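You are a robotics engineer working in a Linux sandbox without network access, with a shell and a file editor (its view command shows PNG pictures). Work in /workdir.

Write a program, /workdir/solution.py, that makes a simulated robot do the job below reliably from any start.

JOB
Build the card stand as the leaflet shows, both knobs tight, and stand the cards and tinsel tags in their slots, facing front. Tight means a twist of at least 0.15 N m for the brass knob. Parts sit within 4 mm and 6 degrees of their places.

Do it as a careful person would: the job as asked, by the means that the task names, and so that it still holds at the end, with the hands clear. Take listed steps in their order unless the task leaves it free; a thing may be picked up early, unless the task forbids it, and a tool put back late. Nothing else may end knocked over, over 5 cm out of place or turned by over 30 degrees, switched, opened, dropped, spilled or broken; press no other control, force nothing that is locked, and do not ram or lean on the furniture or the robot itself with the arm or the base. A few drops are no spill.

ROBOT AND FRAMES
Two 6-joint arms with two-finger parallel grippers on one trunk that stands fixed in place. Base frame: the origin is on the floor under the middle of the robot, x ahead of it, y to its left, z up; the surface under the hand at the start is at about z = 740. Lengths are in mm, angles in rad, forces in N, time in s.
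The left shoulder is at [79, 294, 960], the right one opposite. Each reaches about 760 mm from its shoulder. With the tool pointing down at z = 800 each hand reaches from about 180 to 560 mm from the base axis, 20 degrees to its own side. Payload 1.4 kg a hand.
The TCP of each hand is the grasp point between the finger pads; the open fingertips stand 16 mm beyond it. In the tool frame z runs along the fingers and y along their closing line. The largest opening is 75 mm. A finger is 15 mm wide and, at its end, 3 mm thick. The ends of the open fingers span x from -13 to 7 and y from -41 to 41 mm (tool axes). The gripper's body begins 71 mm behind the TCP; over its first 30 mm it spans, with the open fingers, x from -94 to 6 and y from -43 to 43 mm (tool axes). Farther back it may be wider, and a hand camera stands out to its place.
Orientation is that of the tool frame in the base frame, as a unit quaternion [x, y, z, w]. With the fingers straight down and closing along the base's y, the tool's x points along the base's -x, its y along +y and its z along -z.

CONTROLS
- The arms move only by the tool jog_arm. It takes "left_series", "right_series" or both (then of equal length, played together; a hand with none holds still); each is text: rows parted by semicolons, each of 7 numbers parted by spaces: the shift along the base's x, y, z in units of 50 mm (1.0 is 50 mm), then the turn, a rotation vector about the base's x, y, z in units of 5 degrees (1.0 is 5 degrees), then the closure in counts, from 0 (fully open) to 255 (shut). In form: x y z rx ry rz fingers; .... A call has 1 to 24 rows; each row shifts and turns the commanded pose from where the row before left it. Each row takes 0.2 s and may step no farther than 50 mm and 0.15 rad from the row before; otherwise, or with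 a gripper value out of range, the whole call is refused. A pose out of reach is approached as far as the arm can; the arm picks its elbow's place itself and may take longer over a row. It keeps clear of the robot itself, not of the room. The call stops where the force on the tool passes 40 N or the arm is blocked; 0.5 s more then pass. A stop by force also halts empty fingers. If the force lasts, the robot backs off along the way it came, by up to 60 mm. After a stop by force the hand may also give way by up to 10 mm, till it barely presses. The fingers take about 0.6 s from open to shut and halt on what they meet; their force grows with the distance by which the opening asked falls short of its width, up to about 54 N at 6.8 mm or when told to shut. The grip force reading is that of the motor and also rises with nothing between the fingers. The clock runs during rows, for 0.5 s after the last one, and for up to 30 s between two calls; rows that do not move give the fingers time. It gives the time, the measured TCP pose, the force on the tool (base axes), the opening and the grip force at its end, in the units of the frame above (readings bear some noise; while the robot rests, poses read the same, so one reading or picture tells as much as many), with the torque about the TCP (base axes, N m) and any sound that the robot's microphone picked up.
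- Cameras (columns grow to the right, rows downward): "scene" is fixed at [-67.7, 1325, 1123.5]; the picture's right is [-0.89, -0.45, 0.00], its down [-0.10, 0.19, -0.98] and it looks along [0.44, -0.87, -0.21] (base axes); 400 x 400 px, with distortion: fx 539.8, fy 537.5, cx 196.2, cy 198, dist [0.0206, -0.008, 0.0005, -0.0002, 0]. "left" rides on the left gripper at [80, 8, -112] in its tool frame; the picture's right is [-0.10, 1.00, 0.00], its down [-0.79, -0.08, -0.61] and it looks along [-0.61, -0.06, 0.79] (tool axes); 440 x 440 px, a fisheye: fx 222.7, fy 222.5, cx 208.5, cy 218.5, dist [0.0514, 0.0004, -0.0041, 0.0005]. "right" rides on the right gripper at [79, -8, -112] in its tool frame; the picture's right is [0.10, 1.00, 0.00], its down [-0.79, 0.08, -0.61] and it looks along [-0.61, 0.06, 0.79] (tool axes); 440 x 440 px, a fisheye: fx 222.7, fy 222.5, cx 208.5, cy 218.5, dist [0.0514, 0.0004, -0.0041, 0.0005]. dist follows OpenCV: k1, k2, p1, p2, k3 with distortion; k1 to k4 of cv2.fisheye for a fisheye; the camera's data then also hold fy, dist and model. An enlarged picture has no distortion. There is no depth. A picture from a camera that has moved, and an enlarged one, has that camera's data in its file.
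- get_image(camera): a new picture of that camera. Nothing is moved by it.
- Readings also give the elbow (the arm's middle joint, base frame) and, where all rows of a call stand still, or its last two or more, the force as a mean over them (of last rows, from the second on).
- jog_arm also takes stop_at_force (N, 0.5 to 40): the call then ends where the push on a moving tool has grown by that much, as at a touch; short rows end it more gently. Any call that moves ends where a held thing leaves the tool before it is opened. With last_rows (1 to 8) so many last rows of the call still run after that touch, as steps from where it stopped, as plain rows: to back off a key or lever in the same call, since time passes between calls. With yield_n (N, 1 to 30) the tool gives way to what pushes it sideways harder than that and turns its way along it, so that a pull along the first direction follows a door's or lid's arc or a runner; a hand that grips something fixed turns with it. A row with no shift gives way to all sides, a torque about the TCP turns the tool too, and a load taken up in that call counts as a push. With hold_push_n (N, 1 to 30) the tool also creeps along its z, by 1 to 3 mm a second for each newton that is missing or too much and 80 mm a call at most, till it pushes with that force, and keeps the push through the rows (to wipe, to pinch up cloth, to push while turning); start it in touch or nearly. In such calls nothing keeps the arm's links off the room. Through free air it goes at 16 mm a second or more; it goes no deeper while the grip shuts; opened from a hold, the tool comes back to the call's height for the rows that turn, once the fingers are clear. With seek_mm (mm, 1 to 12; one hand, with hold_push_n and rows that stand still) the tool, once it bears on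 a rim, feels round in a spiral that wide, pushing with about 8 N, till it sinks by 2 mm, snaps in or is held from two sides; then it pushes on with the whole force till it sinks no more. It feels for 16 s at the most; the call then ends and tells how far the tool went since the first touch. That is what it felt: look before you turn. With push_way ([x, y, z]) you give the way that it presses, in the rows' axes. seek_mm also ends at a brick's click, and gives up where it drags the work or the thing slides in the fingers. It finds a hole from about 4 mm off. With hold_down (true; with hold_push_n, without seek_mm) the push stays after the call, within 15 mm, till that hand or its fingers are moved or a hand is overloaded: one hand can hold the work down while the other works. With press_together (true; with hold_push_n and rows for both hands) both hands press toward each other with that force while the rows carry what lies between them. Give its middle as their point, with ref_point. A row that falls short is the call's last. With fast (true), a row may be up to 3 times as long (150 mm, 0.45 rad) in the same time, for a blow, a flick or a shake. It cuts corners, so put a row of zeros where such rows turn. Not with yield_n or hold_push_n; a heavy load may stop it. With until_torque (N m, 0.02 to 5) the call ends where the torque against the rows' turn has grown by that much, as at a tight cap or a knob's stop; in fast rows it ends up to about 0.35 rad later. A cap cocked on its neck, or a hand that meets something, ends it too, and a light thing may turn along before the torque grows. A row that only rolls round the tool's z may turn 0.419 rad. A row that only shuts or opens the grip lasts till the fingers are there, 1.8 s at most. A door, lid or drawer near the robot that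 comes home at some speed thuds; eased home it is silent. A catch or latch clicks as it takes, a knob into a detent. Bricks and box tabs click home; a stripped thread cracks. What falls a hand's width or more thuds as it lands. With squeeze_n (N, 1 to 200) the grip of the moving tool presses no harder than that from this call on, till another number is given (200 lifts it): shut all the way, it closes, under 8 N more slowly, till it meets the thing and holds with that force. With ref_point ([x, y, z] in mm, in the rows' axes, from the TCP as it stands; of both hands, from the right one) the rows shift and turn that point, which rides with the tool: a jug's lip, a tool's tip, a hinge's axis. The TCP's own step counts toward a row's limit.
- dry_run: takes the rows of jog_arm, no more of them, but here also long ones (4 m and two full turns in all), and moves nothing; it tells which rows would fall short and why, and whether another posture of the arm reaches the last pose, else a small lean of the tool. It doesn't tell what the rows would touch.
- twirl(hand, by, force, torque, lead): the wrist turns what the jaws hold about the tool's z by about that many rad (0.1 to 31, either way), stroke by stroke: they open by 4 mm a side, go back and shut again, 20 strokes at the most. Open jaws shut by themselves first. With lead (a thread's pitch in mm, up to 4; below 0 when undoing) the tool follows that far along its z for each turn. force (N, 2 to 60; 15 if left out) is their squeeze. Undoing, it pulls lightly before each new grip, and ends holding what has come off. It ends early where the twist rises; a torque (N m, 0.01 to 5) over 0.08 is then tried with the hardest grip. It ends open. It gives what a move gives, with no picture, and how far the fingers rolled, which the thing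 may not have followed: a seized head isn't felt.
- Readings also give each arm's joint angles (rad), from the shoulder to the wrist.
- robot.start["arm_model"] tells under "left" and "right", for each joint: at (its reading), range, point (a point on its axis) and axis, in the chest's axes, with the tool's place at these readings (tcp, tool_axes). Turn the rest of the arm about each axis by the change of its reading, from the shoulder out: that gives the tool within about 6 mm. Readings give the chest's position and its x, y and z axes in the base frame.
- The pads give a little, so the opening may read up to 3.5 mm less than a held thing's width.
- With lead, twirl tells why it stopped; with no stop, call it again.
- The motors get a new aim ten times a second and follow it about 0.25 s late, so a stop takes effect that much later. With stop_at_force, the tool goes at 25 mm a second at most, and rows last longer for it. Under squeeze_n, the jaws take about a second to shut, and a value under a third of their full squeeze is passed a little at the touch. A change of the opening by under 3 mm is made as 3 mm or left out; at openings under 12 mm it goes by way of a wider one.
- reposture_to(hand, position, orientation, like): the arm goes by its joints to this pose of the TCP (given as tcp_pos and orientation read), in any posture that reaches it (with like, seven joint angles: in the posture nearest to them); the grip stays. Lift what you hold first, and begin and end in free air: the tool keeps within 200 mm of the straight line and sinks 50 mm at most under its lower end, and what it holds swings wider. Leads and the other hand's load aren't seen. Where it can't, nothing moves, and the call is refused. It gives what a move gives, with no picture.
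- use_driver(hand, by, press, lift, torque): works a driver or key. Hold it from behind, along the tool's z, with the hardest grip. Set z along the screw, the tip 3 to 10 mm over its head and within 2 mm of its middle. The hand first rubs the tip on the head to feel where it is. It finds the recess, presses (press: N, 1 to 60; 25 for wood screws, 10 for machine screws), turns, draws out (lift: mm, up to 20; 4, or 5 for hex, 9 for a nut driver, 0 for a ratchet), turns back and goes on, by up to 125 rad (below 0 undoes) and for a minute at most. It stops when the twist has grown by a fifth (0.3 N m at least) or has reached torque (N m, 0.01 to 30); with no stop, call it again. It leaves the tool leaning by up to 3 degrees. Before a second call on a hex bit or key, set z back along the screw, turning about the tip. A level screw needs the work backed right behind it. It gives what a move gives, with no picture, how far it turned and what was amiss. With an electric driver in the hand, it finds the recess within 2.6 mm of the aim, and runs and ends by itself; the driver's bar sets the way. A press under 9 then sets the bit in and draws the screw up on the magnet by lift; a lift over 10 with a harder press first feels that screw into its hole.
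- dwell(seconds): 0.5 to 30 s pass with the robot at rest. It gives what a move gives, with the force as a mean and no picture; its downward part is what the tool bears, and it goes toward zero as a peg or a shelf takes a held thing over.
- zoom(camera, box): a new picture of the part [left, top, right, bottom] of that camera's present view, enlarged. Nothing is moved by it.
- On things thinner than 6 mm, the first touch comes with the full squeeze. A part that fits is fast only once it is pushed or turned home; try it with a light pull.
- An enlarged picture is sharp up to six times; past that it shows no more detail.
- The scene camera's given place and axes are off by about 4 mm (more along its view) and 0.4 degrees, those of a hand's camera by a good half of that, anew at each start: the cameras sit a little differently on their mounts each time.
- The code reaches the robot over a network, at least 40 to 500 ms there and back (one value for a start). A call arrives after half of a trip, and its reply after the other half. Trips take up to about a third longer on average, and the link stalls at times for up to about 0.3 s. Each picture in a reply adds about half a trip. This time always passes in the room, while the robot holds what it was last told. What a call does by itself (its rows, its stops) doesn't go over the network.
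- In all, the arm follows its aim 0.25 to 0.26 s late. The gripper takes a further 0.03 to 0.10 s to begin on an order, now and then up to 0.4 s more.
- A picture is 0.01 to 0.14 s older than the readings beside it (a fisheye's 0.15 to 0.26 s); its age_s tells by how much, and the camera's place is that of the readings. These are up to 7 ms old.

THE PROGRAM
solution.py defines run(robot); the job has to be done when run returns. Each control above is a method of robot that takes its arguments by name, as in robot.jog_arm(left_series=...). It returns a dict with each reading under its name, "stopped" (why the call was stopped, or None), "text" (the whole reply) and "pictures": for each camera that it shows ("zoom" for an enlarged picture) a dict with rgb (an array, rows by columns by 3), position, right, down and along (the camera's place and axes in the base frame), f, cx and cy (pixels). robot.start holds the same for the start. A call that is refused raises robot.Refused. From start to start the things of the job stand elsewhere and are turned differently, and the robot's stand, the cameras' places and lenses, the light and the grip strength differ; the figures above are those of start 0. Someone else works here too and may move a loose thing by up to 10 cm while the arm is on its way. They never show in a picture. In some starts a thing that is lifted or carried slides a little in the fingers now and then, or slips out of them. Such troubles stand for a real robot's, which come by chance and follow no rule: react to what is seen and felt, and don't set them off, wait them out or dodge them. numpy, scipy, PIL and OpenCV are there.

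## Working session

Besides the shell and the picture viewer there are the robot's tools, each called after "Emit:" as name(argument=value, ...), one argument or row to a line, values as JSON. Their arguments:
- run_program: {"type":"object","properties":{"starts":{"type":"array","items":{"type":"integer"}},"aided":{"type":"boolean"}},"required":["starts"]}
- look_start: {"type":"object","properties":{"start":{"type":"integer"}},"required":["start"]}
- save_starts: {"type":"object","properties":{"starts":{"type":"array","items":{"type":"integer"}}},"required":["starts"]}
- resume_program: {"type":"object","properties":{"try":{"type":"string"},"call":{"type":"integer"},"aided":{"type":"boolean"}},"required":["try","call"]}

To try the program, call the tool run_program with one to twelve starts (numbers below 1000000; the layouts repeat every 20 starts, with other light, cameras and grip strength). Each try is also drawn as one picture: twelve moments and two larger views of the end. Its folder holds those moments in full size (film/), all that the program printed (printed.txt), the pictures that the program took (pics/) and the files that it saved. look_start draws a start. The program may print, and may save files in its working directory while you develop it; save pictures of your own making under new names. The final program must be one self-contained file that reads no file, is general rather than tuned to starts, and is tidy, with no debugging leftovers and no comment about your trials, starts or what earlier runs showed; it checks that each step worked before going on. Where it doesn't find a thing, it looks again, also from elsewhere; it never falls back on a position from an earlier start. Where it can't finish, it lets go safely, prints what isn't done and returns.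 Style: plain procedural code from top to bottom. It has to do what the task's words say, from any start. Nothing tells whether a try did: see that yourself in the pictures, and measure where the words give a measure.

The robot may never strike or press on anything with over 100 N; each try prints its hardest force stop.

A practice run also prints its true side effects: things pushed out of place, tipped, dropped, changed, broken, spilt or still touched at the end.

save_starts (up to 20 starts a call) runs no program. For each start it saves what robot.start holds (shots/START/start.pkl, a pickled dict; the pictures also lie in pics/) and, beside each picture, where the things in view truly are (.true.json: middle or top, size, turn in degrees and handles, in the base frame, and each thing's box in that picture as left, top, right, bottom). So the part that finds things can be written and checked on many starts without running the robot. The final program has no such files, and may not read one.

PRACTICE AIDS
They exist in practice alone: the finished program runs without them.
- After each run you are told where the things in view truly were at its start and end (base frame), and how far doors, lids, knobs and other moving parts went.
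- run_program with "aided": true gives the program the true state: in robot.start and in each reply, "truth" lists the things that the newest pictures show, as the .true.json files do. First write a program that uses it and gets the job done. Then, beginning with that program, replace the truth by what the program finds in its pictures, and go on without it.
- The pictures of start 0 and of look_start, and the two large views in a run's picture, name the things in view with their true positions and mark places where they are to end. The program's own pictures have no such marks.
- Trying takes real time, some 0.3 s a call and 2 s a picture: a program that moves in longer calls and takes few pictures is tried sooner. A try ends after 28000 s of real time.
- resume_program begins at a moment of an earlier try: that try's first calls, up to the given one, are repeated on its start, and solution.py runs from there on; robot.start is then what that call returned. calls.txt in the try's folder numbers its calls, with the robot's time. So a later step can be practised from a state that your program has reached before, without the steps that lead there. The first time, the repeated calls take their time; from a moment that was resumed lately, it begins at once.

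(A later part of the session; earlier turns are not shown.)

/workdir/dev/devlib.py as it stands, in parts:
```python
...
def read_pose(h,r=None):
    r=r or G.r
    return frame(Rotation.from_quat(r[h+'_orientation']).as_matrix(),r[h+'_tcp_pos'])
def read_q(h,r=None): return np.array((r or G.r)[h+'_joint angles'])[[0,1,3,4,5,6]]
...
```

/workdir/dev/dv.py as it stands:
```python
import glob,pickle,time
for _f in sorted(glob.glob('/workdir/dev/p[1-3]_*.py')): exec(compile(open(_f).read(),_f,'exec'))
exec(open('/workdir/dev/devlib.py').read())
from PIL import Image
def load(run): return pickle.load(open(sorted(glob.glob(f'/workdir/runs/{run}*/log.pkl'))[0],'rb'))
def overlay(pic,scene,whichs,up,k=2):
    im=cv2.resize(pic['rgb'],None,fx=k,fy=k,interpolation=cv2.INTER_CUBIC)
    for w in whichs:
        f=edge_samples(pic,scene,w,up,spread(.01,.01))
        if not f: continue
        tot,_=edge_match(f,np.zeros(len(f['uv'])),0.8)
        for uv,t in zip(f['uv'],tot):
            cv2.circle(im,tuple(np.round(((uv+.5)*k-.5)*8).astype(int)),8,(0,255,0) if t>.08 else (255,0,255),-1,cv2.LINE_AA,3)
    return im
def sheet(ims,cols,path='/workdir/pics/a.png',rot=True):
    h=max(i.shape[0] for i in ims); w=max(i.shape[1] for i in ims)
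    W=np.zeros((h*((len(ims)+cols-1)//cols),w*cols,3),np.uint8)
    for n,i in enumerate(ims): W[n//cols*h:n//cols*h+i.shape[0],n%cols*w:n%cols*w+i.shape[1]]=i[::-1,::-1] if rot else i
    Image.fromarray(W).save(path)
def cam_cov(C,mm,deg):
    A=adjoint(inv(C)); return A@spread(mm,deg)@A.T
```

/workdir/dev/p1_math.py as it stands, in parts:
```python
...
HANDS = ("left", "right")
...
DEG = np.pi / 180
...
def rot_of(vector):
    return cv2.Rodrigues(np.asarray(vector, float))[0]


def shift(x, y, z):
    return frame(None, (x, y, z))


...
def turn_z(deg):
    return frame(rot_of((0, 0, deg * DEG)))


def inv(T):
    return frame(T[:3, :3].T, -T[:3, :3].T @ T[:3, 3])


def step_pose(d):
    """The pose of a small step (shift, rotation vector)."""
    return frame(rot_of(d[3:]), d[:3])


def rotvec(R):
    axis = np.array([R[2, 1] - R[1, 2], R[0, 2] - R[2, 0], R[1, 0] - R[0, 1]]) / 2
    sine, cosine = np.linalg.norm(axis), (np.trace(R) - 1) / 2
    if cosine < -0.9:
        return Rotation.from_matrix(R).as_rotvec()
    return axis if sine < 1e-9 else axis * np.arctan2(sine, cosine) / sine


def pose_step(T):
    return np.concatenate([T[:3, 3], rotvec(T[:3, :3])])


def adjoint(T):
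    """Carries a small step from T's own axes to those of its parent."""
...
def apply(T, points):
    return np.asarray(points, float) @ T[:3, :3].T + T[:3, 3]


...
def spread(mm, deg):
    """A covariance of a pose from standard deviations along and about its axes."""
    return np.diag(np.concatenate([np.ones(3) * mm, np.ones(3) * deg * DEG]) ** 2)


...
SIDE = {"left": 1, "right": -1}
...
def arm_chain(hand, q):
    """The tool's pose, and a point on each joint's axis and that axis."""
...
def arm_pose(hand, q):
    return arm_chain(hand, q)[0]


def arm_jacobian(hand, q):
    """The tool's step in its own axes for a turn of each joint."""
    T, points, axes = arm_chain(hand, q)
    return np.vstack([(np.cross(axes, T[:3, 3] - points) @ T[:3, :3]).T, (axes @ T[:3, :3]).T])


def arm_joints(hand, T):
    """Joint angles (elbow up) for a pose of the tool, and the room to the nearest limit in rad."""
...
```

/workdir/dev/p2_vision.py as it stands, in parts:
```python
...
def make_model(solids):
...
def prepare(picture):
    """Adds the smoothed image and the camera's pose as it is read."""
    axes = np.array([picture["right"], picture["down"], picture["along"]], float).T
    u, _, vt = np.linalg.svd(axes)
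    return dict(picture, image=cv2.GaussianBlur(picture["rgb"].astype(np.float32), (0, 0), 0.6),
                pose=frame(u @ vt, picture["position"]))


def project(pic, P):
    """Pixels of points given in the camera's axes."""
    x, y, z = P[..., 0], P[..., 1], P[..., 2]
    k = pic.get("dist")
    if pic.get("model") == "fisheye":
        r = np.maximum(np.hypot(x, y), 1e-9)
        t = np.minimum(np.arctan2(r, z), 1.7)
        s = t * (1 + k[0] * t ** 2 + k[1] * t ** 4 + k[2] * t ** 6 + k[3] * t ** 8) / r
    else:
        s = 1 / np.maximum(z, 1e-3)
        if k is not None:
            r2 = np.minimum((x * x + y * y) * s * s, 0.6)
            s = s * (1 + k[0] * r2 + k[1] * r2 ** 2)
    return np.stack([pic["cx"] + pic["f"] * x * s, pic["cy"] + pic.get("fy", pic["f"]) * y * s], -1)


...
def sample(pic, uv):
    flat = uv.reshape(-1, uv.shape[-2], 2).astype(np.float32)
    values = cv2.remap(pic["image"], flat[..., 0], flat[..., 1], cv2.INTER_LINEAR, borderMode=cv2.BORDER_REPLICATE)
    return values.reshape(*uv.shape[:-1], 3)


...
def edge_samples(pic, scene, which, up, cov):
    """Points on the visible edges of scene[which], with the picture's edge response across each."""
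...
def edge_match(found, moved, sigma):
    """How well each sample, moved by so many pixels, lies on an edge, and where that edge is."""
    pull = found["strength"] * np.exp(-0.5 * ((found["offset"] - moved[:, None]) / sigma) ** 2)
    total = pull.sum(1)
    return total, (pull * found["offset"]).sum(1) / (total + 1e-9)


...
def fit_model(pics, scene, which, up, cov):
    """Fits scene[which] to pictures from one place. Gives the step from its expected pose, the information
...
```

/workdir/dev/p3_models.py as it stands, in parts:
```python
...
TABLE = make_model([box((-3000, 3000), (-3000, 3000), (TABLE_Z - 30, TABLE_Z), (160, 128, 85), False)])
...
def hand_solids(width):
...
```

View /workdir/pics/a.png

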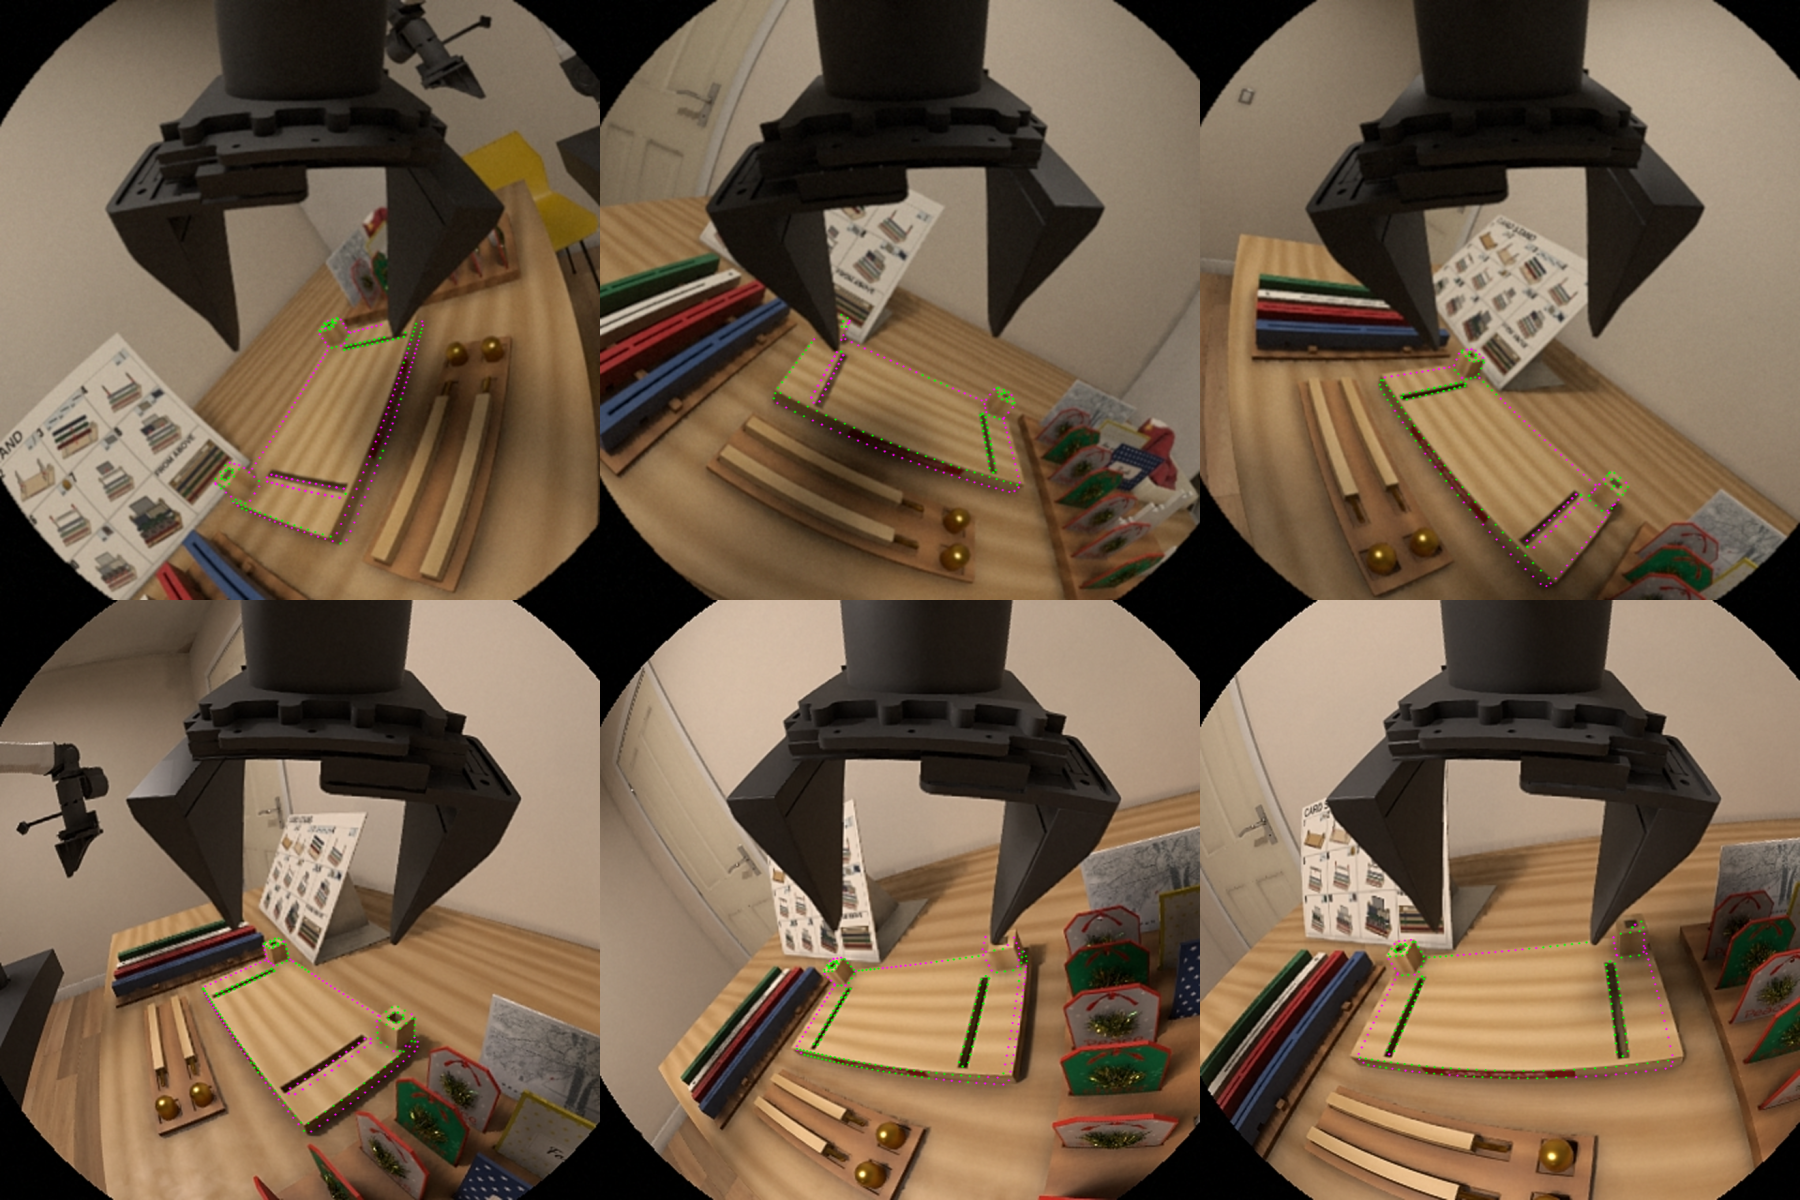

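```bash
cd /workdir/dev && cat > v2.py <<'E'
exec(open('dv.py').read())
def unproject(pic,uv):
    x=(uv[...,0]-pic['cx'])/pic['f']; y=(uv[...,1]-pic['cy'])/pic.get('fy',pic['f'])
    return np.stack([x,y,np.ones_like(x)],-1)
from scipy.optimize import minimize
L=load('005'); full=None
for e in L:
    p=prepare(e[3])
    if e[2] is None: full=p; continue
    g=np.stack(np.meshgrid(np.arange(20,420,2.),np.arange(20,420,2.)),-1)
    uv=project(full,unproject(p,g))
    z=cv2.GaussianBlur(p['image'],(0,0),2.0)[20:420:2,20:420:2].mean(2)
    hp=lambda a:a-cv2.GaussianBlur(a,(0,0),5)
    f=lambda s:-np.corrcoef(hp(sample(full,uv+s).mean(2)).ravel(),hp(z).ravel())[0,1]
    r=minimize(f,[0.,0],method='Nelder-Mead',options=dict(initial_simplex=[[0,0],[.5,0],[0,.5]],xatol=.02))
    c=project(full,unproject(p,np.array([[0,220.],[440,220],[220,0],[220,440]])))
    print(e[2],p['f'],r.x.round(2),round(r.fun,3),c[:2,0].round(),c[2:,1].round())
E
python3 v2.py
cat >> dv.py <<'E'
def fit_geometry(build,params,views,free,iters=6,verbose=True):
    """views: list of dict(pics,C,others(list of (model,Trel-to-object or ('cam',T))),cov)"""
    params=dict(params)
    for it in range(iters):
        M=build(**params); E=M['edges']; dE=[]
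        for k in free:
            E2=build(**{**params,k:params[k]+0.02})['edges']; E2=np.concatenate([E2,E2[:,::-1]])
            j=np.abs(E[:,None]-E2[None]).sum((2,3)).argmin(1); dE.append((E2[j]-E)/0.02)
        dE=np.array(dE); H=np.eye(len(free))*0.05; g=np.zeros(len(free)); ms=[]
        for v in views:
            def sc(): return [(M,v['C'])]+[(m,v['C']@T) for m,T in v.get('rel',[])]+v.get('cam',[])
            up=v.get('up',v['C'][:3,2])
            d,I,m,n=fit_model(v['pics'],sc(),0,up,v['cov']); v['C']=v['C']@step_pose(d); ms.append(m); v['m']=m; v['I']=I
            if it==1: v['cov']=v['cov']*0.1
            v['scene']=sc()
            ps=[p for p in (edge_samples(p,sc(),0,up,spread(.6,.01)) for p in v['pics']) if p]
            if not ps or m<0.4: continue
            for p in ps: p['share']=0.5/np.sqrt(np.bincount(p['edge'])[p['edge']])
            f={k:np.concatenate([p[k] for p in ps]) for k in ps[0]}
            a=np.linalg.norm(f['local']-E[f['edge'],0],axis=1)/np.linalg.norm(E[f['edge'],1]-E[f['edge'],0],axis=1)
            mv=dE[:,f['edge'],0]*(1-a)[None,:,None]+dE[:,f['edge'],1]*a[None,:,None]
            Jp=(mv*f['J'][None,:,:3]).sum(2).T
            tot,goal=edge_match(f,np.zeros(len(a)),max(1.0,4-it))
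            w=tot/(tot+.15)*f['share']; J=np.hstack([f['J'],Jp]); A=J.T@(J*w[:,None]); b=J.T@(w*goal)
            K=A[6:,:6]@np.linalg.inv(A[:6,:6]+np.linalg.inv(v['cov']+spread(.1,.05)))
            H+=A[6:,6:]-K@A[:6,6:]; g+=b[6:]-K@b[:6]
        s=np.linalg.solve(H,g)
        for k,x in zip(free,s): params[k]+=x
        if verbose and (it==iters-1 or it==iters//2): print(it,round(np.mean(ms),2),' '.join(f'{k}={params[k]:.2f}({e:.2f})' for k,e in zip(free,np.sqrt(np.diag(np.linalg.inv(H))))))
    return params
def groups(L):
    out=[]
    for e in L:
        p=prepare(e[3])
        if out and out[-1]['h']==e[1] and np.abs(out[-1]['pics'][0]['pose']-p['pose']).max()<0.5: out[-1]['pics'].append(p)
        else: out.append(dict(h=e[1],pics=[p],r=e[4],name=e[0],truth=e[5],cmd=e[6] if len(e)>6 else None))
    for v in out:
        v['W']=inv(v['pics'][0]['pose'])
        v['cam']=[(make_model(hand_solids(v['r'][v['h']+'_width'])),v['W']@read_pose(v['h'],v['r']))] if v['h']!='scene' else []
    return out
E
cat > v3.py <<'E'
exec(open('dv.py').read())
V=[]
for run,B in (('007_start4',shift(547,47,740)@turn_z(2)),('007_start17',shift(519,-41,740)@turn_z(-13)),('005',shift(424,97,740)@turn_z(1))):
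    for v in groups(load(run)):
        if v['name'] not in('cal','base'): continue
        v['C']=v['W']@B; v['rel']=[(TABLE,shift(0,0,-740))]; v['cov']=cam_cov(v['C'],8,3); V.append(v)
P=dict(t=18,sx=67,sy=150,sw=32,hole=16,ly=120,lw=10.5,l0=-75,l1=47)
P=fit_geometry(base_model,P,V[::2],list(P),8)
v=V[-1]; sheet([overlay(p,v['scene'],[0],v['C'][:3,2]) for p in v['pics'][1:3]],2)
E
python3 v3.py
```

```text
[106, 11, 236, 141] 434.6 [-0.42 -0.24] -0.952 [ 78. 255.] [  2. 142.]
[102, 77, 232, 207] 605.1 [-0.43 -0.26] -0.917 [ 91. 236.] [ 70. 207.]
[102, 130, 232, 260] 678.0 [-0.47 -0.54] -0.913 [ 98. 233.] [125. 262.]
[103, 170, 233, 300] 682.7 [-0.53 -0.61] -0.908 [ 99. 234.] [167. 305.]
[215, 6, 345, 136] 374.6 [-0.24 -0.32] -0.955 [196. 379.] [ -9. 141.]
[201, 73, 331, 203] 578.0 [-0.37 -0.44] -0.925 [198. 343.] [ 64. 204.]
[183, 148, 313, 278] 686.9 [-0.54 -0.63] -0.907 [182. 316.] [144. 281.]
[105, 24, 235, 154] 471.8 [-0.38 -0.31] -0.944 [ 81. 250.] [ 15. 155.]
[108, 116, 238, 246] 671.7 [-0.45 -0.47] -0.922 [103. 240.] [111. 247.]
[224, 17, 354, 147] 394.1 [-0.19 -0.31] -0.956 [209. 383.] [  1. 152.]
[45, 107, 175, 237] 547.9 [-0.53 -0.26] -0.945 [ 36. 176.] [ 91. 244.]
[244, 90, 374, 220] 521.4 [-0.33 -0.28] -0.951 [243. 385.] [ 73. 226.]
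[53, 0, 183, 130] 217.4 [-0.34 -0.03] -0.549 [-38. 188.] [-28. 198.]
[246, 0, 376, 130] 223.7 [-0.32  0.17] -0.603 [239. 455.] [-27. 188.]
[65, 0, 215, 150] 320.9 [-0.11 -0.02] -0.955 [ 27. 236.] [-17. 155.]
[172, 0, 322, 150] 356.8 [-0.25 -0.11] -0.982 [149. 356.] [-12. 151.]
[90, 74, 240, 224] 521.4 [-0.42 -0.28] -0.978 [ 78. 244.] [ 64. 224.]
[178, 66, 328, 216] 506.3 [-0.34 -0.22] -0.982 [173. 342.] [ 56. 216.]
4 0.84 t=21.61(0.17) sx=65.21(0.21) sy=147.65(0.15) sw=32.13(0.21) hole=14.60(0.20) ly=117.64(0.10) lw=10.00(0.12) l0=-78.84(0.16) l1=41.86(0.26)
7 0.84 t=21.70(0.17) sx=65.26(0.21) sy=147.68(0.15) sw=32.12(0.21) hole=14.59(0.20) ly=117.68(0.10) lw=10.00(0.12) l0=-78.86(0.16) l1=41.80(0.26)
```

View /workdir/pics/a.png

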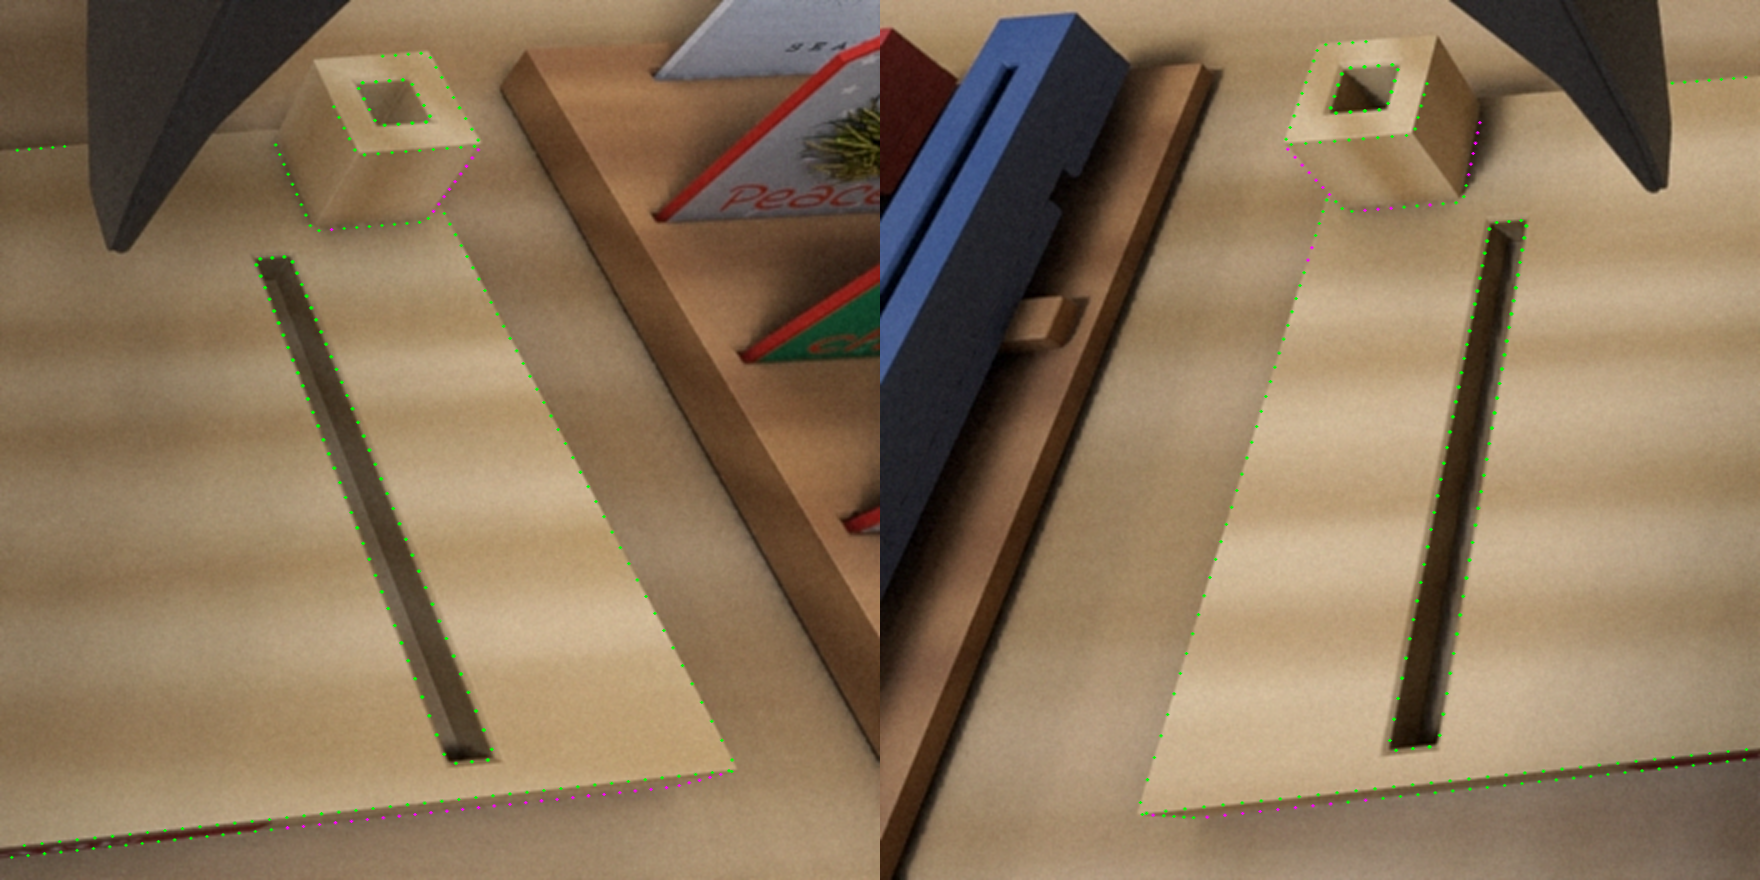

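```bash
cd /workdir/dev && sed -i 's/pic\["cx"\] + pic\["f"\] \* x \* s, pic\["cy"\] + pic.get/pic["cx"] - 0.5 + pic["f"] * x * s, pic["cy"] - 0.5 + pic.get/' p2_vision.py && sed -i 's/def base_model(.*/def base_model(t=22, sx=65, sy=148, sw=32, hole=14.8, ly=118, lw=10.2, l0=-78.8, l1=42.2):/' p3_models.py && cat > v4.py <<'E'
exec(open('dv.py').read())
np.set_printoptions(precision=2,suppress=True,linewidth=170)
out={}
for run,B in (('007_start4',shift(547,47,740)@turn_z(2)),('007_start17',shift(519,-41,740)@turn_z(-13))):
    V=groups(load(run))
    for v in V:
        v['C']=v['W']@B; v['rel']=[(TABLE,shift(0,0,-740))]; v['cov']=cam_cov(v['C'],8,3)
    P=dict(t=22, sx=65, sy=148, sw=32, hole=14.8, ly=118, lw=10.2, l0=-78.8, l1=42.2)
    fit_geometry(base_model,P,V,list(P),2)
    for v in V:
        Tr=read_pose(v['h'],v['r']); M=inv(Tr)@v['pics'][0]['pose']
        Tt=B@inv(v['C'])@inv(M)
        if run=='007_start4': print(v['h'][0],read_q(v['h'],v['r']),(Tt[:3,3]-Tr[:3,3]).round(1),(rotvec(Tt[:3,:3]@Tr[:3,:3].T)/DEG).round(1),round(v['m'],2))
    out[run]=(B,[dict(h=v['h'],q=read_q(v['h'],v['r']),Tr=read_pose(v['h'],v['r']),cam=v['pics'][0]['pose'],C=v['C'],I=v['I'],m=v['m'],cmd=v['cmd'][v['h']]) for v in V])
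pickle.dump(out,open('cal.pkl','wb'))
E
python3 v4.py
```

```text
1 0.85 t=22.03(0.17) sx=65.85(0.25) sy=147.34(0.16) sw=33.16(0.23) hole=14.67(0.26) ly=117.51(0.12) lw=9.71(0.16) l0=-78.28(0.23) l1=41.86(0.34)
l [ 0.58 -0.2   2.32  0.33  1.75 -0.56] [-1.6 -3.5 10. ] [-0.2 -3.7  1.3] 0.83
l [ 0.38 -0.23  2.23  0.51  1.42  0.74] [ 2.4 -0.9  5.9] [ 0.9 -3.4  1. ] 0.86
l [0.92 0.35 1.44 1.07 2.17 1.81] [-1.2 -4.2  9.5] [-0.8 -3.9  0.3] 0.84
l [0.92 0.56 1.11 1.2  2.11 0.54] [-2.7 -9.9  5.9] [-0.7 -4.4  0.1] 0.86
l [0.56 0.61 1.25 0.91 1.81 0.52] [ 1.1 -6.6  5.9] [ 0.6 -4.   0.5] 0.83
l [ 0.68  0.35  1.59  0.8   1.8  -0.55] [-0.9 -6.8  7.1] [ 0.1 -4.   0.8] 0.82
l [ 0.7   0.58  1.33  0.89  1.91 -0.12] [ 0.1 -7.4  6.1] [ 0.2 -4.1  0.6] 0.82
l [ 0.34  0.84  0.74  1.3   1.41 -0.53] [ 1.2 -6.9  3.9] [ 1.7 -3.7  0.4] 0.91
l [0.53 0.57 1.18 1.16 1.71 0.9 ] [ 3.6 -3.5  3.2] [ 0.9 -3.8  0.4] 0.78
l [0.77 0.56 1.22 1.05 2.01 1.77] [-0.  -3.3  8.5] [-0.2 -3.7  0.5] 0.85
l [ 0.5  -0.17  2.14  0.55  1.54  1.04] [ 1.5 -0.8  5.5] [ 0.4 -3.6  0.9] 0.84
l [0.18 0.16 1.99 0.49 1.28 1.43] [0.6 1.2 3.8] [ 1.5 -2.9  0.6] 0.83
l [0.89 0.62 1.11 1.15 2.1  0.51] [-0.5 -7.9  5.7] [-0.6 -4.3  0.4] 0.86
l [0.83 0.47 1.33 1.01 2.05 1.14] [-1.6 -6.6  7.1] [-0.4 -4.1  0.1] 0.84
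l [0.43 0.47 1.29 1.   1.55 0.05] [ 2.3 -6.3  5.1] [ 1.3 -3.6  0.5] 0.79
l [0.53 0.54 1.27 0.98 1.68 0.18] [ 2.  -5.3  5. ] [ 0.9 -3.9  0.6] 0.77
l [0.8  0.2  1.65 0.88 1.98 0.34] [-0.3 -6.3  5.9] [-0.3 -4.4  0.7] 0.83
l [0.98 0.77 0.99 1.22 2.24 1.07] [-1.  -6.9  6.5] [-0.9 -4.3 -0.1] 0.83
l [1.05 0.79 0.96 1.3  2.29 1.01] [-1.5 -8.7  4.9] [-1.1 -4.5 -0.1] 0.85
l [ 0.07 -0.02  2.07  0.61  1.08  0.09] [ 1.9 -0.3  3.2] [ 2.1 -2.9  0.8] 0.83
l [0.25 0.65 1.08 1.14 1.27 0.19] [ 3.7 -2.7  1.6] [ 2.1 -3.3  0.6] 0.86
l [0.68 0.1  1.85 0.69 1.86 1.42] [ 0.8 -1.1  8.4] [-0.1 -3.7  0.8] 0.85
r [ 0.14  0.55  1.1   1.19  1.03 -0.64] [-0.8  1.  -0.7] [-1.1 -0.9 -1.6] 0.87
r [0.17 0.45 1.44 0.92 1.01 0.04] [-0.   1.4 -0.7] [-1.1 -0.7 -1.6] 0.9
r [0.54 0.59 1.25 0.89 1.49 0.53] [ 1.2  2.2 -0.9] [-0.3 -1.2 -1.6] 0.85
r [0.92 0.11 1.85 0.6  2.   0.68] [1.2 3.4 0.7] [ 0.5 -1.4 -1.5] 0.88
r [ 0.59  0.14  2.    0.3   1.59 -0.48] [-1.1  3.5  3.5] [-0.2 -1.  -1.8] 0.88
r [0.9  0.78 0.89 1.22 2.03 1.  ] [ 1.9  3.8 -1. ] [ 0.2 -1.8 -1.5] 0.87
r [ 0.71  0.66  1.17  0.92  1.72 -0.77] [0.2 4.3 0.6] [-0.1 -1.4 -1.5] 0.83
r [0.45 0.98 0.65 1.24 1.4  1.55] [ 0.8  3.8 -1.3] [-0.7 -0.9 -1.2] 0.91
r [0.65 0.5  1.26 0.96 1.68 0.54] [ 1.3  2.6 -0.8] [-0.1 -1.3 -1.7] 0.84
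r [ 0.94  0.77  1.09  0.96  2.14 -0.06] [1.2 3.6 0.8] [ 0.3 -1.7 -1.7] 0.84
r [ 0.28 -0.17  2.45  0.06  1.2   0.72] [-1.3  4.8  2.4] [-0.4 -0.9 -1.7] 0.89
r [1.06 0.67 1.04 1.18 2.14 0.04] [1.  5.  0.7] [ 0.4 -1.7 -1.7] 0.83
r [0.93 0.33 1.57 0.85 2.01 0.59] [-0.2  5.1 -0.2] [ 0.4 -1.6 -1.1] 0.88
r [0.59 0.67 1.14 0.97 1.63 1.59] [ 0.4  3.5 -0.3] [-0.2 -1.3 -1.3] 0.83
r [0.34 0.44 1.69 0.4  1.14 1.19] [-0.5  4.5 -0.6] [-0.6 -0.7 -1.5] 0.87
r [0.98 0.62 1.15 1.03 2.17 0.18] [1.  4.3 0.4] [ 0.4 -1.7 -1.7] 0.87
r [0.59 0.27 1.73 0.52 1.58 0.08] [-0.4  3.8  1.4] [-0.2 -1.1 -1.6] 0.86
r [ 0.55  0.5   1.28  0.99  1.39 -1.08] [0.7 3.7 1.6] [-0.6 -1.2 -1.4] 0.85
r [ 0.04  0.4   1.51  1.    0.84 -1.52] [-1.6  2.1 -0.3] [-1.3 -0.7 -1.4] 0.92
r [0.79 0.27 1.83 0.45 1.92 0.22] [0.9 2.7 1.7] [ 0.2 -1.3 -1.7] 0.85
r [ 0.56  0.23  1.96  0.26  1.42 -0.95] [-0.3  3.4  3.2] [-0.3 -1.  -1.8] 0.89
r [ 0.27  0.22  1.93  0.38  1.15 -1.04] [-0.8  3.1  1.6] [-0.6 -0.9 -1.8] 0.89
1 0.83 t=22.34(0.17) sx=65.12(0.24) sy=147.23(0.16) sw=33.03(0.22) hole=14.29(0.24) ly=117.26(0.11) lw=9.62(0.15) l0=-78.19(0.22) l1=41.49(0.33)
```

```bash
cd /workdir/dev && cat > v5.py <<'E'
exec(open('dv.py').read())
from scipy.optimize import least_squares
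np.set_printoptions(precision=2,suppress=True,linewidth=170)
out=pickle.load(open('cal.pkl','rb'))
def torques(h,q):
    T,P,A=arm_chain(h,q)
    masses=[(1,1.4,(P[1]+P[2])/2),(2,1.0,(P[2]+P[3])/2),(3,.45,(P[3]+P[4])/2),(4,.4,P[4]),(5,.7,apply(T,(-44,0,-115)))]
    return np.array([sum(np.cross((c-P[j])/1000,[0,0,-9.81*m])@A[j] for k,m,c in masses if k>=j) for j in range(6)])
for run,(B,V) in out.items():
  for mode in ('off','off+comp','off+comp+play','all'):
    def res(x,show=False):
        o=[];Bx=B@step_pose([x[0],x[1],0,0,0,x[2]*DEG]); o+=list(x[:3]/[.4,.4,.4]); E=[]
        for k,h in enumerate(HANDS):
            y=x[3+k*36:3+k*36+36]
            sg=np.r_[[3]*6,[2]*3,[.3]*3,[.2 if 'comp' in mode or mode=='all' else 1e-4]*6,[.4 if 'play' in mode or mode=='all' else 1e-4]*6,([3]*3+[.5]*3+[.01]*6) if mode=='all' else [1e-4]*12]
            o+=list(y); y=y*sg
            if show: print('   ',h,'off',y[:6],'cam',y[6:12],'comp',y[12:18],'play',y[18:24],'mount',y[24:30],'gain',y[30:]*100)
            for v in V:
                if v['h']!=h: continue
                q,_=arm_joints(h,v['Tr']); tq=v.setdefault('tq',None)
                if tq is None: tq=v['tq']=torques(h,q)
                T=arm_pose(h,q+DEG*(y[:6]+y[12:18]*tq+y[18:24]*np.tanh(tq/.05))+y[30:]*(q-[.5,.5,1.3,1,1.57,0]))
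                S=shift(60,300*SIDE[h],960); T=S@step_pose(y[24:30]*[1,1,1,DEG,DEG,DEG])@inv(S)@T
                cam=T@inv(v['Tr'])@v['cam']@step_pose(y[6:12]*[1,1,1,DEG,DEG,DEG])
                d=pose_step(inv(v['C'])@inv(cam)@Bx); E.append(d)
                cov=np.linalg.inv(v['I'])+spread(.2,.03)
                o+=list(np.linalg.solve(np.linalg.cholesky(cov),d))
        if show: print('   rms',np.sqrt((np.array(E)**2).mean(0))/[1,1,1,DEG,DEG,DEG],'chi',np.mean(np.square(o)))
        return np.array(o)
    r=least_squares(res,np.zeros(75),max_nfev=5); print(run,mode,r.x[:3]); res(r.x,True)
E
python3 v5.py
```

```text
007_start4 off [ 3.52 -1.13  0.38]
    left off [ 1.11 -0.19 -0.2  -1.86  2.65  0.96] cam [-0.37 -0.4  -0.75 -0.46  0.13  0.06] comp [-0.  0. -0. -0. -0.  0.] play [ 0.  0.  0.  0. -0. -0.] mount [-0.  0.  0.  0. -0.  0.] gain [-0.01  0.01 -0.02  0.01  0.    0.  ]
    right off [ 0.11 -0.18 -0.02 -0.84  1.06  0.74] cam [ 0.28 -0.8   2.48  0.25 -0.21 -0.16] comp [-0.  0.  0. -0. -0. -0.] play [ 0.  0. -0. -0. -0.  0.] mount [-0. -0.  0. -0. -0. -0.] gain [-0.    0.01 -0.01  0.    0.    0.  ]
   rms [0.97 1.01 0.81 0.25 0.33 0.24] chi 2.364744841888176
007_start4 off+comp [ 1.2  -0.27  0.49]
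    left off [ 1.24 -1.99  2.01 -2.93  2.78  1.17] cam [-0.74  2.37 -1.01 -0.17  0.15  0.14] comp [-0.    0.09 -0.06 -0.06 -0.05 -0.  ] play [-0. -0. -0. -0. -0. -0.] mount [-0. -0. -0.  0. -0.  0.] gain [ 0.  0. -0. -0.  0.  0.]
    right off [ 0.32 -0.9   0.1  -1.14  1.11  0.85] cam [ 0.39  0.11  1.94  0.33 -0.23 -0.18] comp [-0.    0.05  0.06  0.17 -0.04  0.  ] play [-0. -0.  0. -0. -0.  0.] mount [-0.  0. -0. -0. -0.  0.] gain [-0. -0.  0. -0.  0.  0.]
   rms [0.76 0.99 0.38 0.22 0.32 0.23] chi 1.6693301025586462
007_start4 off+comp+play [ 1.3  -0.28  0.5 ]
    left off [ 1.24 -1.79  1.94 -2.87  2.78  1.18] cam [-0.67  2.68 -1.42 -0.17  0.15  0.13] comp [ 0.    0.08 -0.06 -0.14  0.04 -0.  ] play [-0.   -0.03  0.03 -0.08 -0.05 -0.05] mount [-0. -0. -0.  0. -0. -0.] gain [ 0.  0. -0.  0.  0.  0.]
    right off [ 0.32 -0.75  0.05 -1.13  1.11  0.84] cam [ 0.35  0.4   1.6   0.33 -0.22 -0.17] comp [-0.    0.05  0.06  0.12  0.04  0.  ] play [ 0.   -0.01  0.   -0.02 -0.04  0.04] mount [-0.  0.  0. -0. -0.  0.] gain [-0. -0. -0. -0.  0.  0.]
   rms [0.76 0.98 0.37 0.22 0.32 0.22] chi 1.6545426577347553
007_start4 all [ 0.21 -0.05  0.35]
    left off [ 1.11 -0.11  1.47 -3.38  2.73  1.11] cam [ 0.6   2.1   1.1  -0.02  0.01 -0.04] comp [ 0.   -0.01 -0.03 -0.07  0.05 -0.  ] play [-0.   -0.    0.03 -0.06 -0.   -0.03] mount [-6.89  0.35  2.65  0.26 -0.53 -0.03] gain [-0.19  0.19 -0.49 -0.44  0.13 -0.1 ]
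    right off [ 0.06  0.06  0.44 -1.48  1.09  0.82] cam [-0.22 -0.32  1.97  0.28 -0.16 -0.08] comp [-0.    0.04 -0.02 -0.04  0.09  0.  ] play [ 0.    0.    0.01 -0.03 -0.03  0.03] mount [-4.98  1.9   2.05  0.01 -0.46  0.  ] gain [-0.27 -0.95 -0.7  -0.83 -0.21 -0.05]
   rms [0.72 0.94 0.35 0.11 0.19 0.17] chi 1.3442385836248576
007_start17 off [-2.83 -2.88 -0.44]
    left off [0.07 0.2  0.09 0.98 0.67 1.3 ] cam [-2.25 -2.34 -1.19  0.03  0.35  0.47] comp [-0.  0.  0.  0. -0. -0.] play [ 0. -0. -0.  0. -0. -0.] mount [-0. -0.  0.  0. -0.  0.] gain [-0.01  0.01 -0.01 -0.    0.01  0.  ]
    right off [-1.06  0.14 -0.48  3.13 -1.25 -2.23] cam [ 0.9   0.15  8.01  0.32 -0.12 -0.09] comp [ 0. -0.  0.  0. -0. -0.] play [-0.  0. -0.  0. -0. -0.] mount [ 0.  0.  0.  0. -0. -0.] gain [-0.01 -0.01  0.02 -0.01  0.01  0.  ]
   rms [0.91 1.08 0.69 0.27 0.36 0.21] chi 3.1068289417097867
007_start17 off+comp [-2.2  -1.16 -0.28]
    left off [-0.06 -0.44 -0.62  0.53  0.74  1.3 ] cam [-1.84 -0.96 -1.21  0.19  0.32  0.42] comp [-0.    0.04  0.23  0.05 -0.34  0.  ] play [ 0. -0. -0.  0.  0.  0.] mount [ 0. -0.  0.  0. -0.  0.] gain [-0. -0.  0. -0.  0.  0.]
    right off [-0.93  0.66  0.26  3.19 -1.19 -2.2 ] cam [ 0.66 -0.36  8.3   0.29 -0.05 -0.06] comp [-0.   -0.01 -0.29  0.76 -0.58  0.  ] play [-0.  0. -0.  0.  0. -0.] mount [ 0.  0.  0. -0. -0. -0.] gain [-0.01 -0.    0.   -0.    0.    0.  ]
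   rms [0.87 1.03 0.6  0.24 0.33 0.2 ] chi 2.561659087439255
007_start17 off+comp+play [-2.26 -1.18 -0.27]
    left off [-0.05 -0.5  -0.57  0.53  0.74  1.31] cam [-1.88 -1.13 -1.    0.19  0.32  0.42] comp [ 0.    0.05  0.22  0.08 -0.38  0.  ] play [ 0.   -0.01 -0.01  0.01  0.02  0.02] mount [ 0. -0.  0.  0. -0. -0.] gain [-0. -0.  0. -0.  0.  0.]
    right off [-0.93  0.43  0.41  3.24 -1.2  -2.22] cam [ 0.66 -0.81  8.93  0.29 -0.05 -0.06] comp [ 0.    0.   -0.31  0.89 -0.77  0.  ] play [-0.    0.01  0.01 -0.02  0.09  0.06] mount [ 0.  0.  0. -0. -0.  0.] gain [-0.01 -0.    0.   -0.    0.    0.  ]
   rms [0.84 1.   0.6  0.24 0.34 0.2 ] chi 2.532696175564555
007_start17 all [-0.16 -0.06 -0.17]
    left off [-0.03  0.29  0.88 -0.17  0.75  1.56] cam [-0.39  0.76 -2.65  0.26  0.17  0.19] comp [0.   0.04 0.11 0.13 0.13 0.  ] play [ 0.    0.01  0.02 -0.    0.13  0.01] mount [ 2.   -2.12 -0.64 -0.09 -1.08  0.  ] gain [-0.64 -0.53 -0.7  -0.27 -0.04 -0.09]
    right off [-0.81  1.43 -0.29  2.13 -1.2  -2.02] cam [ 0.06  0.5   4.72  0.    0.01 -0.03] comp [ 0.   -0.05  0.14  0.09 -0.02  0.  ] play [ 0.    0.03 -0.    0.28  0.16  0.03] mount [ 7.46  3.53  2.37  0.15 -0.8  -0.02] gain [-0.79  0.08 -0.87 -0.97 -0.7  -0.05]
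   rms [0.63 1.   0.48 0.12 0.19 0.14] chi 1.5595722848283842
```

```bash
cd /workdir/dev && cat > v5.py <<'E'
exec(open('dv.py').read())
np.set_printoptions(precision=2,suppress=True,linewidth=170)
out=pickle.load(open('cal.pkl','rb'))
def torques(h,q):
    T,P,A=arm_chain(h,q)
    masses=[(1,1.4,(P[1]+P[2])/2),(2,1.0,(P[2]+P[3])/2),(3,.45,(P[3]+P[4])/2),(4,.4,P[4]),(5,.7,apply(T,(-44,0,-115)))]
    return np.array([sum(np.cross((c-P[j])/1000,[0,0,-9.81*m])@A[j] for k,m,c in masses if k>=j) for j in range(6)])
def frames(hand,q):
    s=SIDE[hand]
    ax=[(0,0,-s),(0,1,0),(0,1,0),(0,1,0),(-s,0,0),(0,0,-s)]; an=q-[0,0,0,0,np.pi/2,0]
    Rs=[np.eye(3)]
    for a,t in zip(ax,an): Rs.append(Rs[-1]@rot_of(np.multiply(a,t)))
    return Rs
def cols(h,v):
    q,_=arm_joints(h,v['Tr']); T,P,A=arm_chain(h,q); J=arm_jacobian(h,q); tq=torques(h,q); Rs=frames(h,q); R=T[:3,:3]
    M=inv(v['Tr'])@v['cam']; c={}
    c['off']=J*DEG; c['comp']=J*tq*DEG; c['play']=J*np.tanh(tq/.05)*DEG
    Jr=J.copy(); Jr[:3]=0; c['offtcp']=Jr*DEG
    c['sin']=J*np.sin(q)*DEG; c['cos']=J*np.cos(q)*DEG
    for k in range(7):
        c['t%d'%k]=np.vstack([R.T@Rs[k],np.zeros((3,3))])
        c['r%d'%k]=np.vstack([R.T@np.cross(Rs[k].T,T[:3,3]-P[min(k,5)]).T,R.T@Rs[k]])*DEG
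    c['camt']=adjoint(M)[:,:3]; c['camr']=adjoint(M)[:,3:]*DEG
    return c,M
def trial(S,show=False):
  tot=0
  for run,(B,V) in out.items():
    n=sum(6 if k in('off','comp','play','offtcp','sin','cos') else 3 for k in S); H=[];z=[]
    sg=np.concatenate([np.ones(6 if k in('off','comp','play','offtcp','sin','cos') else 3)*s for k,s in S.items()])
    for v in V:
        h=v['h']; c,M=cols(h,v); row=np.zeros((6,3+2*n)); k=HANDS.index(h)
        row[:,3+k*n:3+k*n+n]=-adjoint(inv(B)@v['Tr'])@np.hstack([c[x] for x in S])*sg
        row[0,0]=row[1,1]=.35; row[5,2]=.35*DEG
        d=-pose_step(inv(v['C'])@inv(v['cam'])@B)
        Li=np.linalg.inv(np.linalg.cholesky(np.linalg.inv(v['I'])+spread(.2,.03)))
        H.append(Li@row); z.append(Li@d)
    H=np.vstack(H); z=np.concatenate(z); A=H.T@H+np.eye(H.shape[1]); x=np.linalg.solve(A,H.T@z)
    chi=((H@x-z)**2).sum()+x@x; ev=chi+np.linalg.slogdet(A)[1]; tot+=ev
    if show:
        print(run,'chi',chi/len(z))
        for k in range(2):
            y=x[3+k*n:3+k*n+n]*sg; i=0; s=''
            for key in S:
                m=6 if key in('off','comp','play','offtcp','sin','cos') else 3; s+=f'{key}{y[i:i+m]} '; i+=m
            print('  ',s)
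  return tot
S=dict(off=np.array([.7,.5,.5,2,2,2]),camt=1.5,camr=.2,r0=.3)
print(trial(S))
C=dict(comp=.1,play=.1,offtcp=2,sin=.3,cos=.3,**{'t%d'%k:4 for k in range(7)},**{'r%d'%k:.5 for k in range(1,7)})
for it in range(4):
    r={k:trial({**S,k:s}) for k,s in C.items() if k not in S}
    print({k:round(v) for k,v in r.items()}); k=min(r,key=r.get); S[k]=C[k]
trial(S,True)
E
python3 v5.py
```

```text
2025.7645761914237
{'comp': 1702, 'play': 1998, 'offtcp': 1837, 'sin': 1604, 'cos': 1613, 't0': 1501, 't1': 1607, 't2': 1899, 't3': 1689, 't4': 1672, 't5': 1715, 't6': 2025, 'r1': 2002, 'r2': 1994, 'r3': 2040, 'r4': 1883, 'r5': 2011, 'r6': 2034}
{'comp': 1462, 'play': 1495, 'offtcp': 1503, 'sin': 1435, 'cos': 1411, 't1': 1414, 't2': 1473, 't3': 1411, 't4': 1444, 't5': 1447, 't6': 1510, 'r1': 1498, 'r2': 1476, 'r3': 1523, 'r4': 1461, 'r5': 1504, 'r6': 1512}
{'comp': 1412, 'play': 1393, 'offtcp': 1441, 'sin': 1407, 't1': 1392, 't2': 1406, 't3': 1383, 't4': 1393, 't5': 1385, 't6': 1416, 'r1': 1408, 'r2': 1387, 'r3': 1432, 'r4': 1395, 'r5': 1408, 'r6': 1422}
{'comp': 1394, 'play': 1360, 'offtcp': 1406, 'sin': 1392, 't1': 1392, 't2': 1394, 't4': 1386, 't5': 1372, 't6': 1388, 'r1': 1382, 'r2': 1367, 'r3': 1382, 'r4': 1375, 'r5': 1385, 'r6': 1395}
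007_start4 chi 1.6548040711095953
   off[ 0.66  0.03  0.14 -2.64  2.65  0.91] camt[0.33 1.88 0.99] camr[-0.05  0.03 -0.  ] r0[ 0.22 -0.44 -0.12] t0[-7.96 -0.12  5.04] cos[ 0.17 -0.01  0.08 -0.03 -0.09  0.08] t3[ 4.51 -0.74 -0.03] play[ 0.    0.    0.01 -0.01 -0.01 -0.  ] 
   off[-0.57  0.33 -0.01 -1.55  1.2   0.46] camt[-0.81 -0.34  1.02] camr[ 0.15 -0.07 -0.01] r0[ 0.04 -0.15 -0.1 ] t0[-6.08  1.18  4.88] cos[ 0.61  0.39  0.12  0.07 -0.05  0.08] t3[1.09 2.58 1.03] play[ 0.    0.01 -0.   -0.    0.01  0.  ] 
007_start17 chi 1.9324289090479077
   off[-0.54  0.47  0.17  0.46  0.87  1.36] camt[ 0.13  0.51 -3.59] camr[0.14 0.11 0.09] r0[ 0.07 -0.66  0.1 ] t0[ 3.58 -3.    0.25] cos[ 0.5   0.46  0.19  0.19 -0.16 -0.01] t3[ 2.85 -2.29 -2.81] play[0.   0.02 0.01 0.   0.15 0.  ] 
   off[-0.77  0.31  0.19  2.4  -1.23 -2.05] camt[0.16 1.44 3.26] camr[-0.    0.01 -0.03] r0[-0.09 -0.25 -0.14] t0[11.23  3.82  0.5 ] cos[ 0.15 -0.01  0.25  0.66 -0.04  0.1 ] t3[ 1.02  0.92 -1.96] play[0.   0.01 0.01 0.05 0.13 0.  ] 
```

```bash
cd /workdir/dev
cat > v6.py <<'E'
exec(open('dv.py').read())
import json
ims=[]
for s in range(20):
    seen={}
    for c in ['scene','left','right']:
        for t in json.load(open(f'../shots/{s}/pics/000_{c}.true.json'))['things']: seen[(t['name'],tuple(t['centre']))]=t
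    T=list(seen.values()); tags=[t for t in T if 'tag' in t['name']]; sd=[t for t in T if 'side' in t['name']]; b=T[0]
    x0=min(t['centre'][0] for t in tags); po=[t for t in T if t['name']=='post']
    print(s,[round((t['centre'][0]-x0)/43) for t in tags],set(t['yaw'] for t in tags+sd),[(t['yaw'],t['centre'][2]) for t in po],np.array(sd[0]['centre'][:2])-b['centre'][:2],np.array(po[0]['centre'][:2])-b['centre'][:2])
    d=pickle.load(open(f'../shots/{s}/start.pkl','rb')); ims.append(d['pictures']['right']['rgb'][100:330,130:430])
sheet(ims,5)
E
python3 v6.py
```

```text
0 [1, 2, 4, 6, 0, 3, 5] {-93.0} [(170.0, 753.0), (-176.0, 753.0)] [-199. -389.] [-224.   17.]
1 [1, 2, 4, 6, 0, 3, 5] {-91.0} [(89.0, 753.0), (89.0, 753.0)] [-159. -376.] [-212.   72.]
2 [1, 2, 4, 6, 0, 3, 5] {-90.0} [(95.0, 753.0), (95.0, 753.0)] [-159. -363.] [-195.   79.]
3 [1, 2, 4, 6, 0, 3, 5] {-90.0} [(88.0, 753.0), (88.0, 753.0)] [-185. -389.] [-237.   33.]
4 [1, 2, 4, 6, 0, 3, 5] {-89.0} [(87.0, 753.0), (87.0, 753.0)] [-200. -388.] [-194.   72.]
5 [1, 2, 4, 6, 0, 3, 5] {-91.0} [(84.0, 753.0), (84.0, 753.0)] [-192. -383.] [-191.   34.]
6 [1, 2, 4, 6, 0, 3, 5] {-92.0} [(78.0, 753.0), (78.0, 753.0)] [-220. -373.] [-215.   77.]
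7 [1, 2, 4, 6, 0, 3, 5] {-91.0} [(91.0, 753.0), (91.0, 753.0)] [-151. -401.] [-202.   15.]
8 [1, 2, 4, 6, 0, 3, 5] {-92.0} [(85.0, 753.0), (85.0, 753.0)] [-152. -375.] [-202.   60.]
9 [1, 2, 4, 6, 0, 3, 5] {-90.0} [(88.0, 753.0), (88.0, 753.0)] [-193. -399.] [-227.   44.]
10 [1, 2, 4, 6, 0, 3, 5] {-92.0} [(98.0, 753.0), (98.0, 753.0)] [-210. -383.] [-218.   50.]
11 [1, 2, 4, 6, 0, 3, 5] {-92.0} [(99.0, 753.0), (99.0, 753.0)] [-190. -401.] [-231.   20.]
12 [1, 2, 4, 6, 0, 3, 5] {-92.0} [(78.0, 753.0), (78.0, 753.0)] [-180. -401.] [-197.   26.]
13 [1, 2, 4, 6, 0, 3, 5] {-93.0} [(86.0, 753.0), (86.0, 753.0)] [-178. -380.] [-197.   54.]
14 [1, 2, 4, 6, 0, 3, 5] {-89.0} [(95.0, 753.0), (95.0, 753.0)] [-203. -395.] [-221.   56.]
15 [1, 2, 4, 6, 0, 3, 5] {-92.0} [(85.0, 753.0), (85.0, 753.0)] [-196. -367.] [-203.   81.]
16 [1, 2, 4, 6, 0, 3, 5] {-91.0} [(90.0, 753.0), (90.0, 753.0)] [-180. -405.] [-228.    9.]
17 [1, 2, 4, 6, 0, 3, 5] {-90.0} [(92.0, 753.0), (92.0, 753.0)] [-176. -396.] [-214.   37.]
18 [1, 2, 4, 6, 0, 3, 5] {-94.0} [(90.0, 753.0), (90.0, 753.0)] [-199. -379.] [-215.   29.]
19 [1, 2, 4, 6, 0, 3, 5] {-88.0} [(87.0, 753.0), (87.0, 753.0)] [-146. -376.] [-208.   51.]
```

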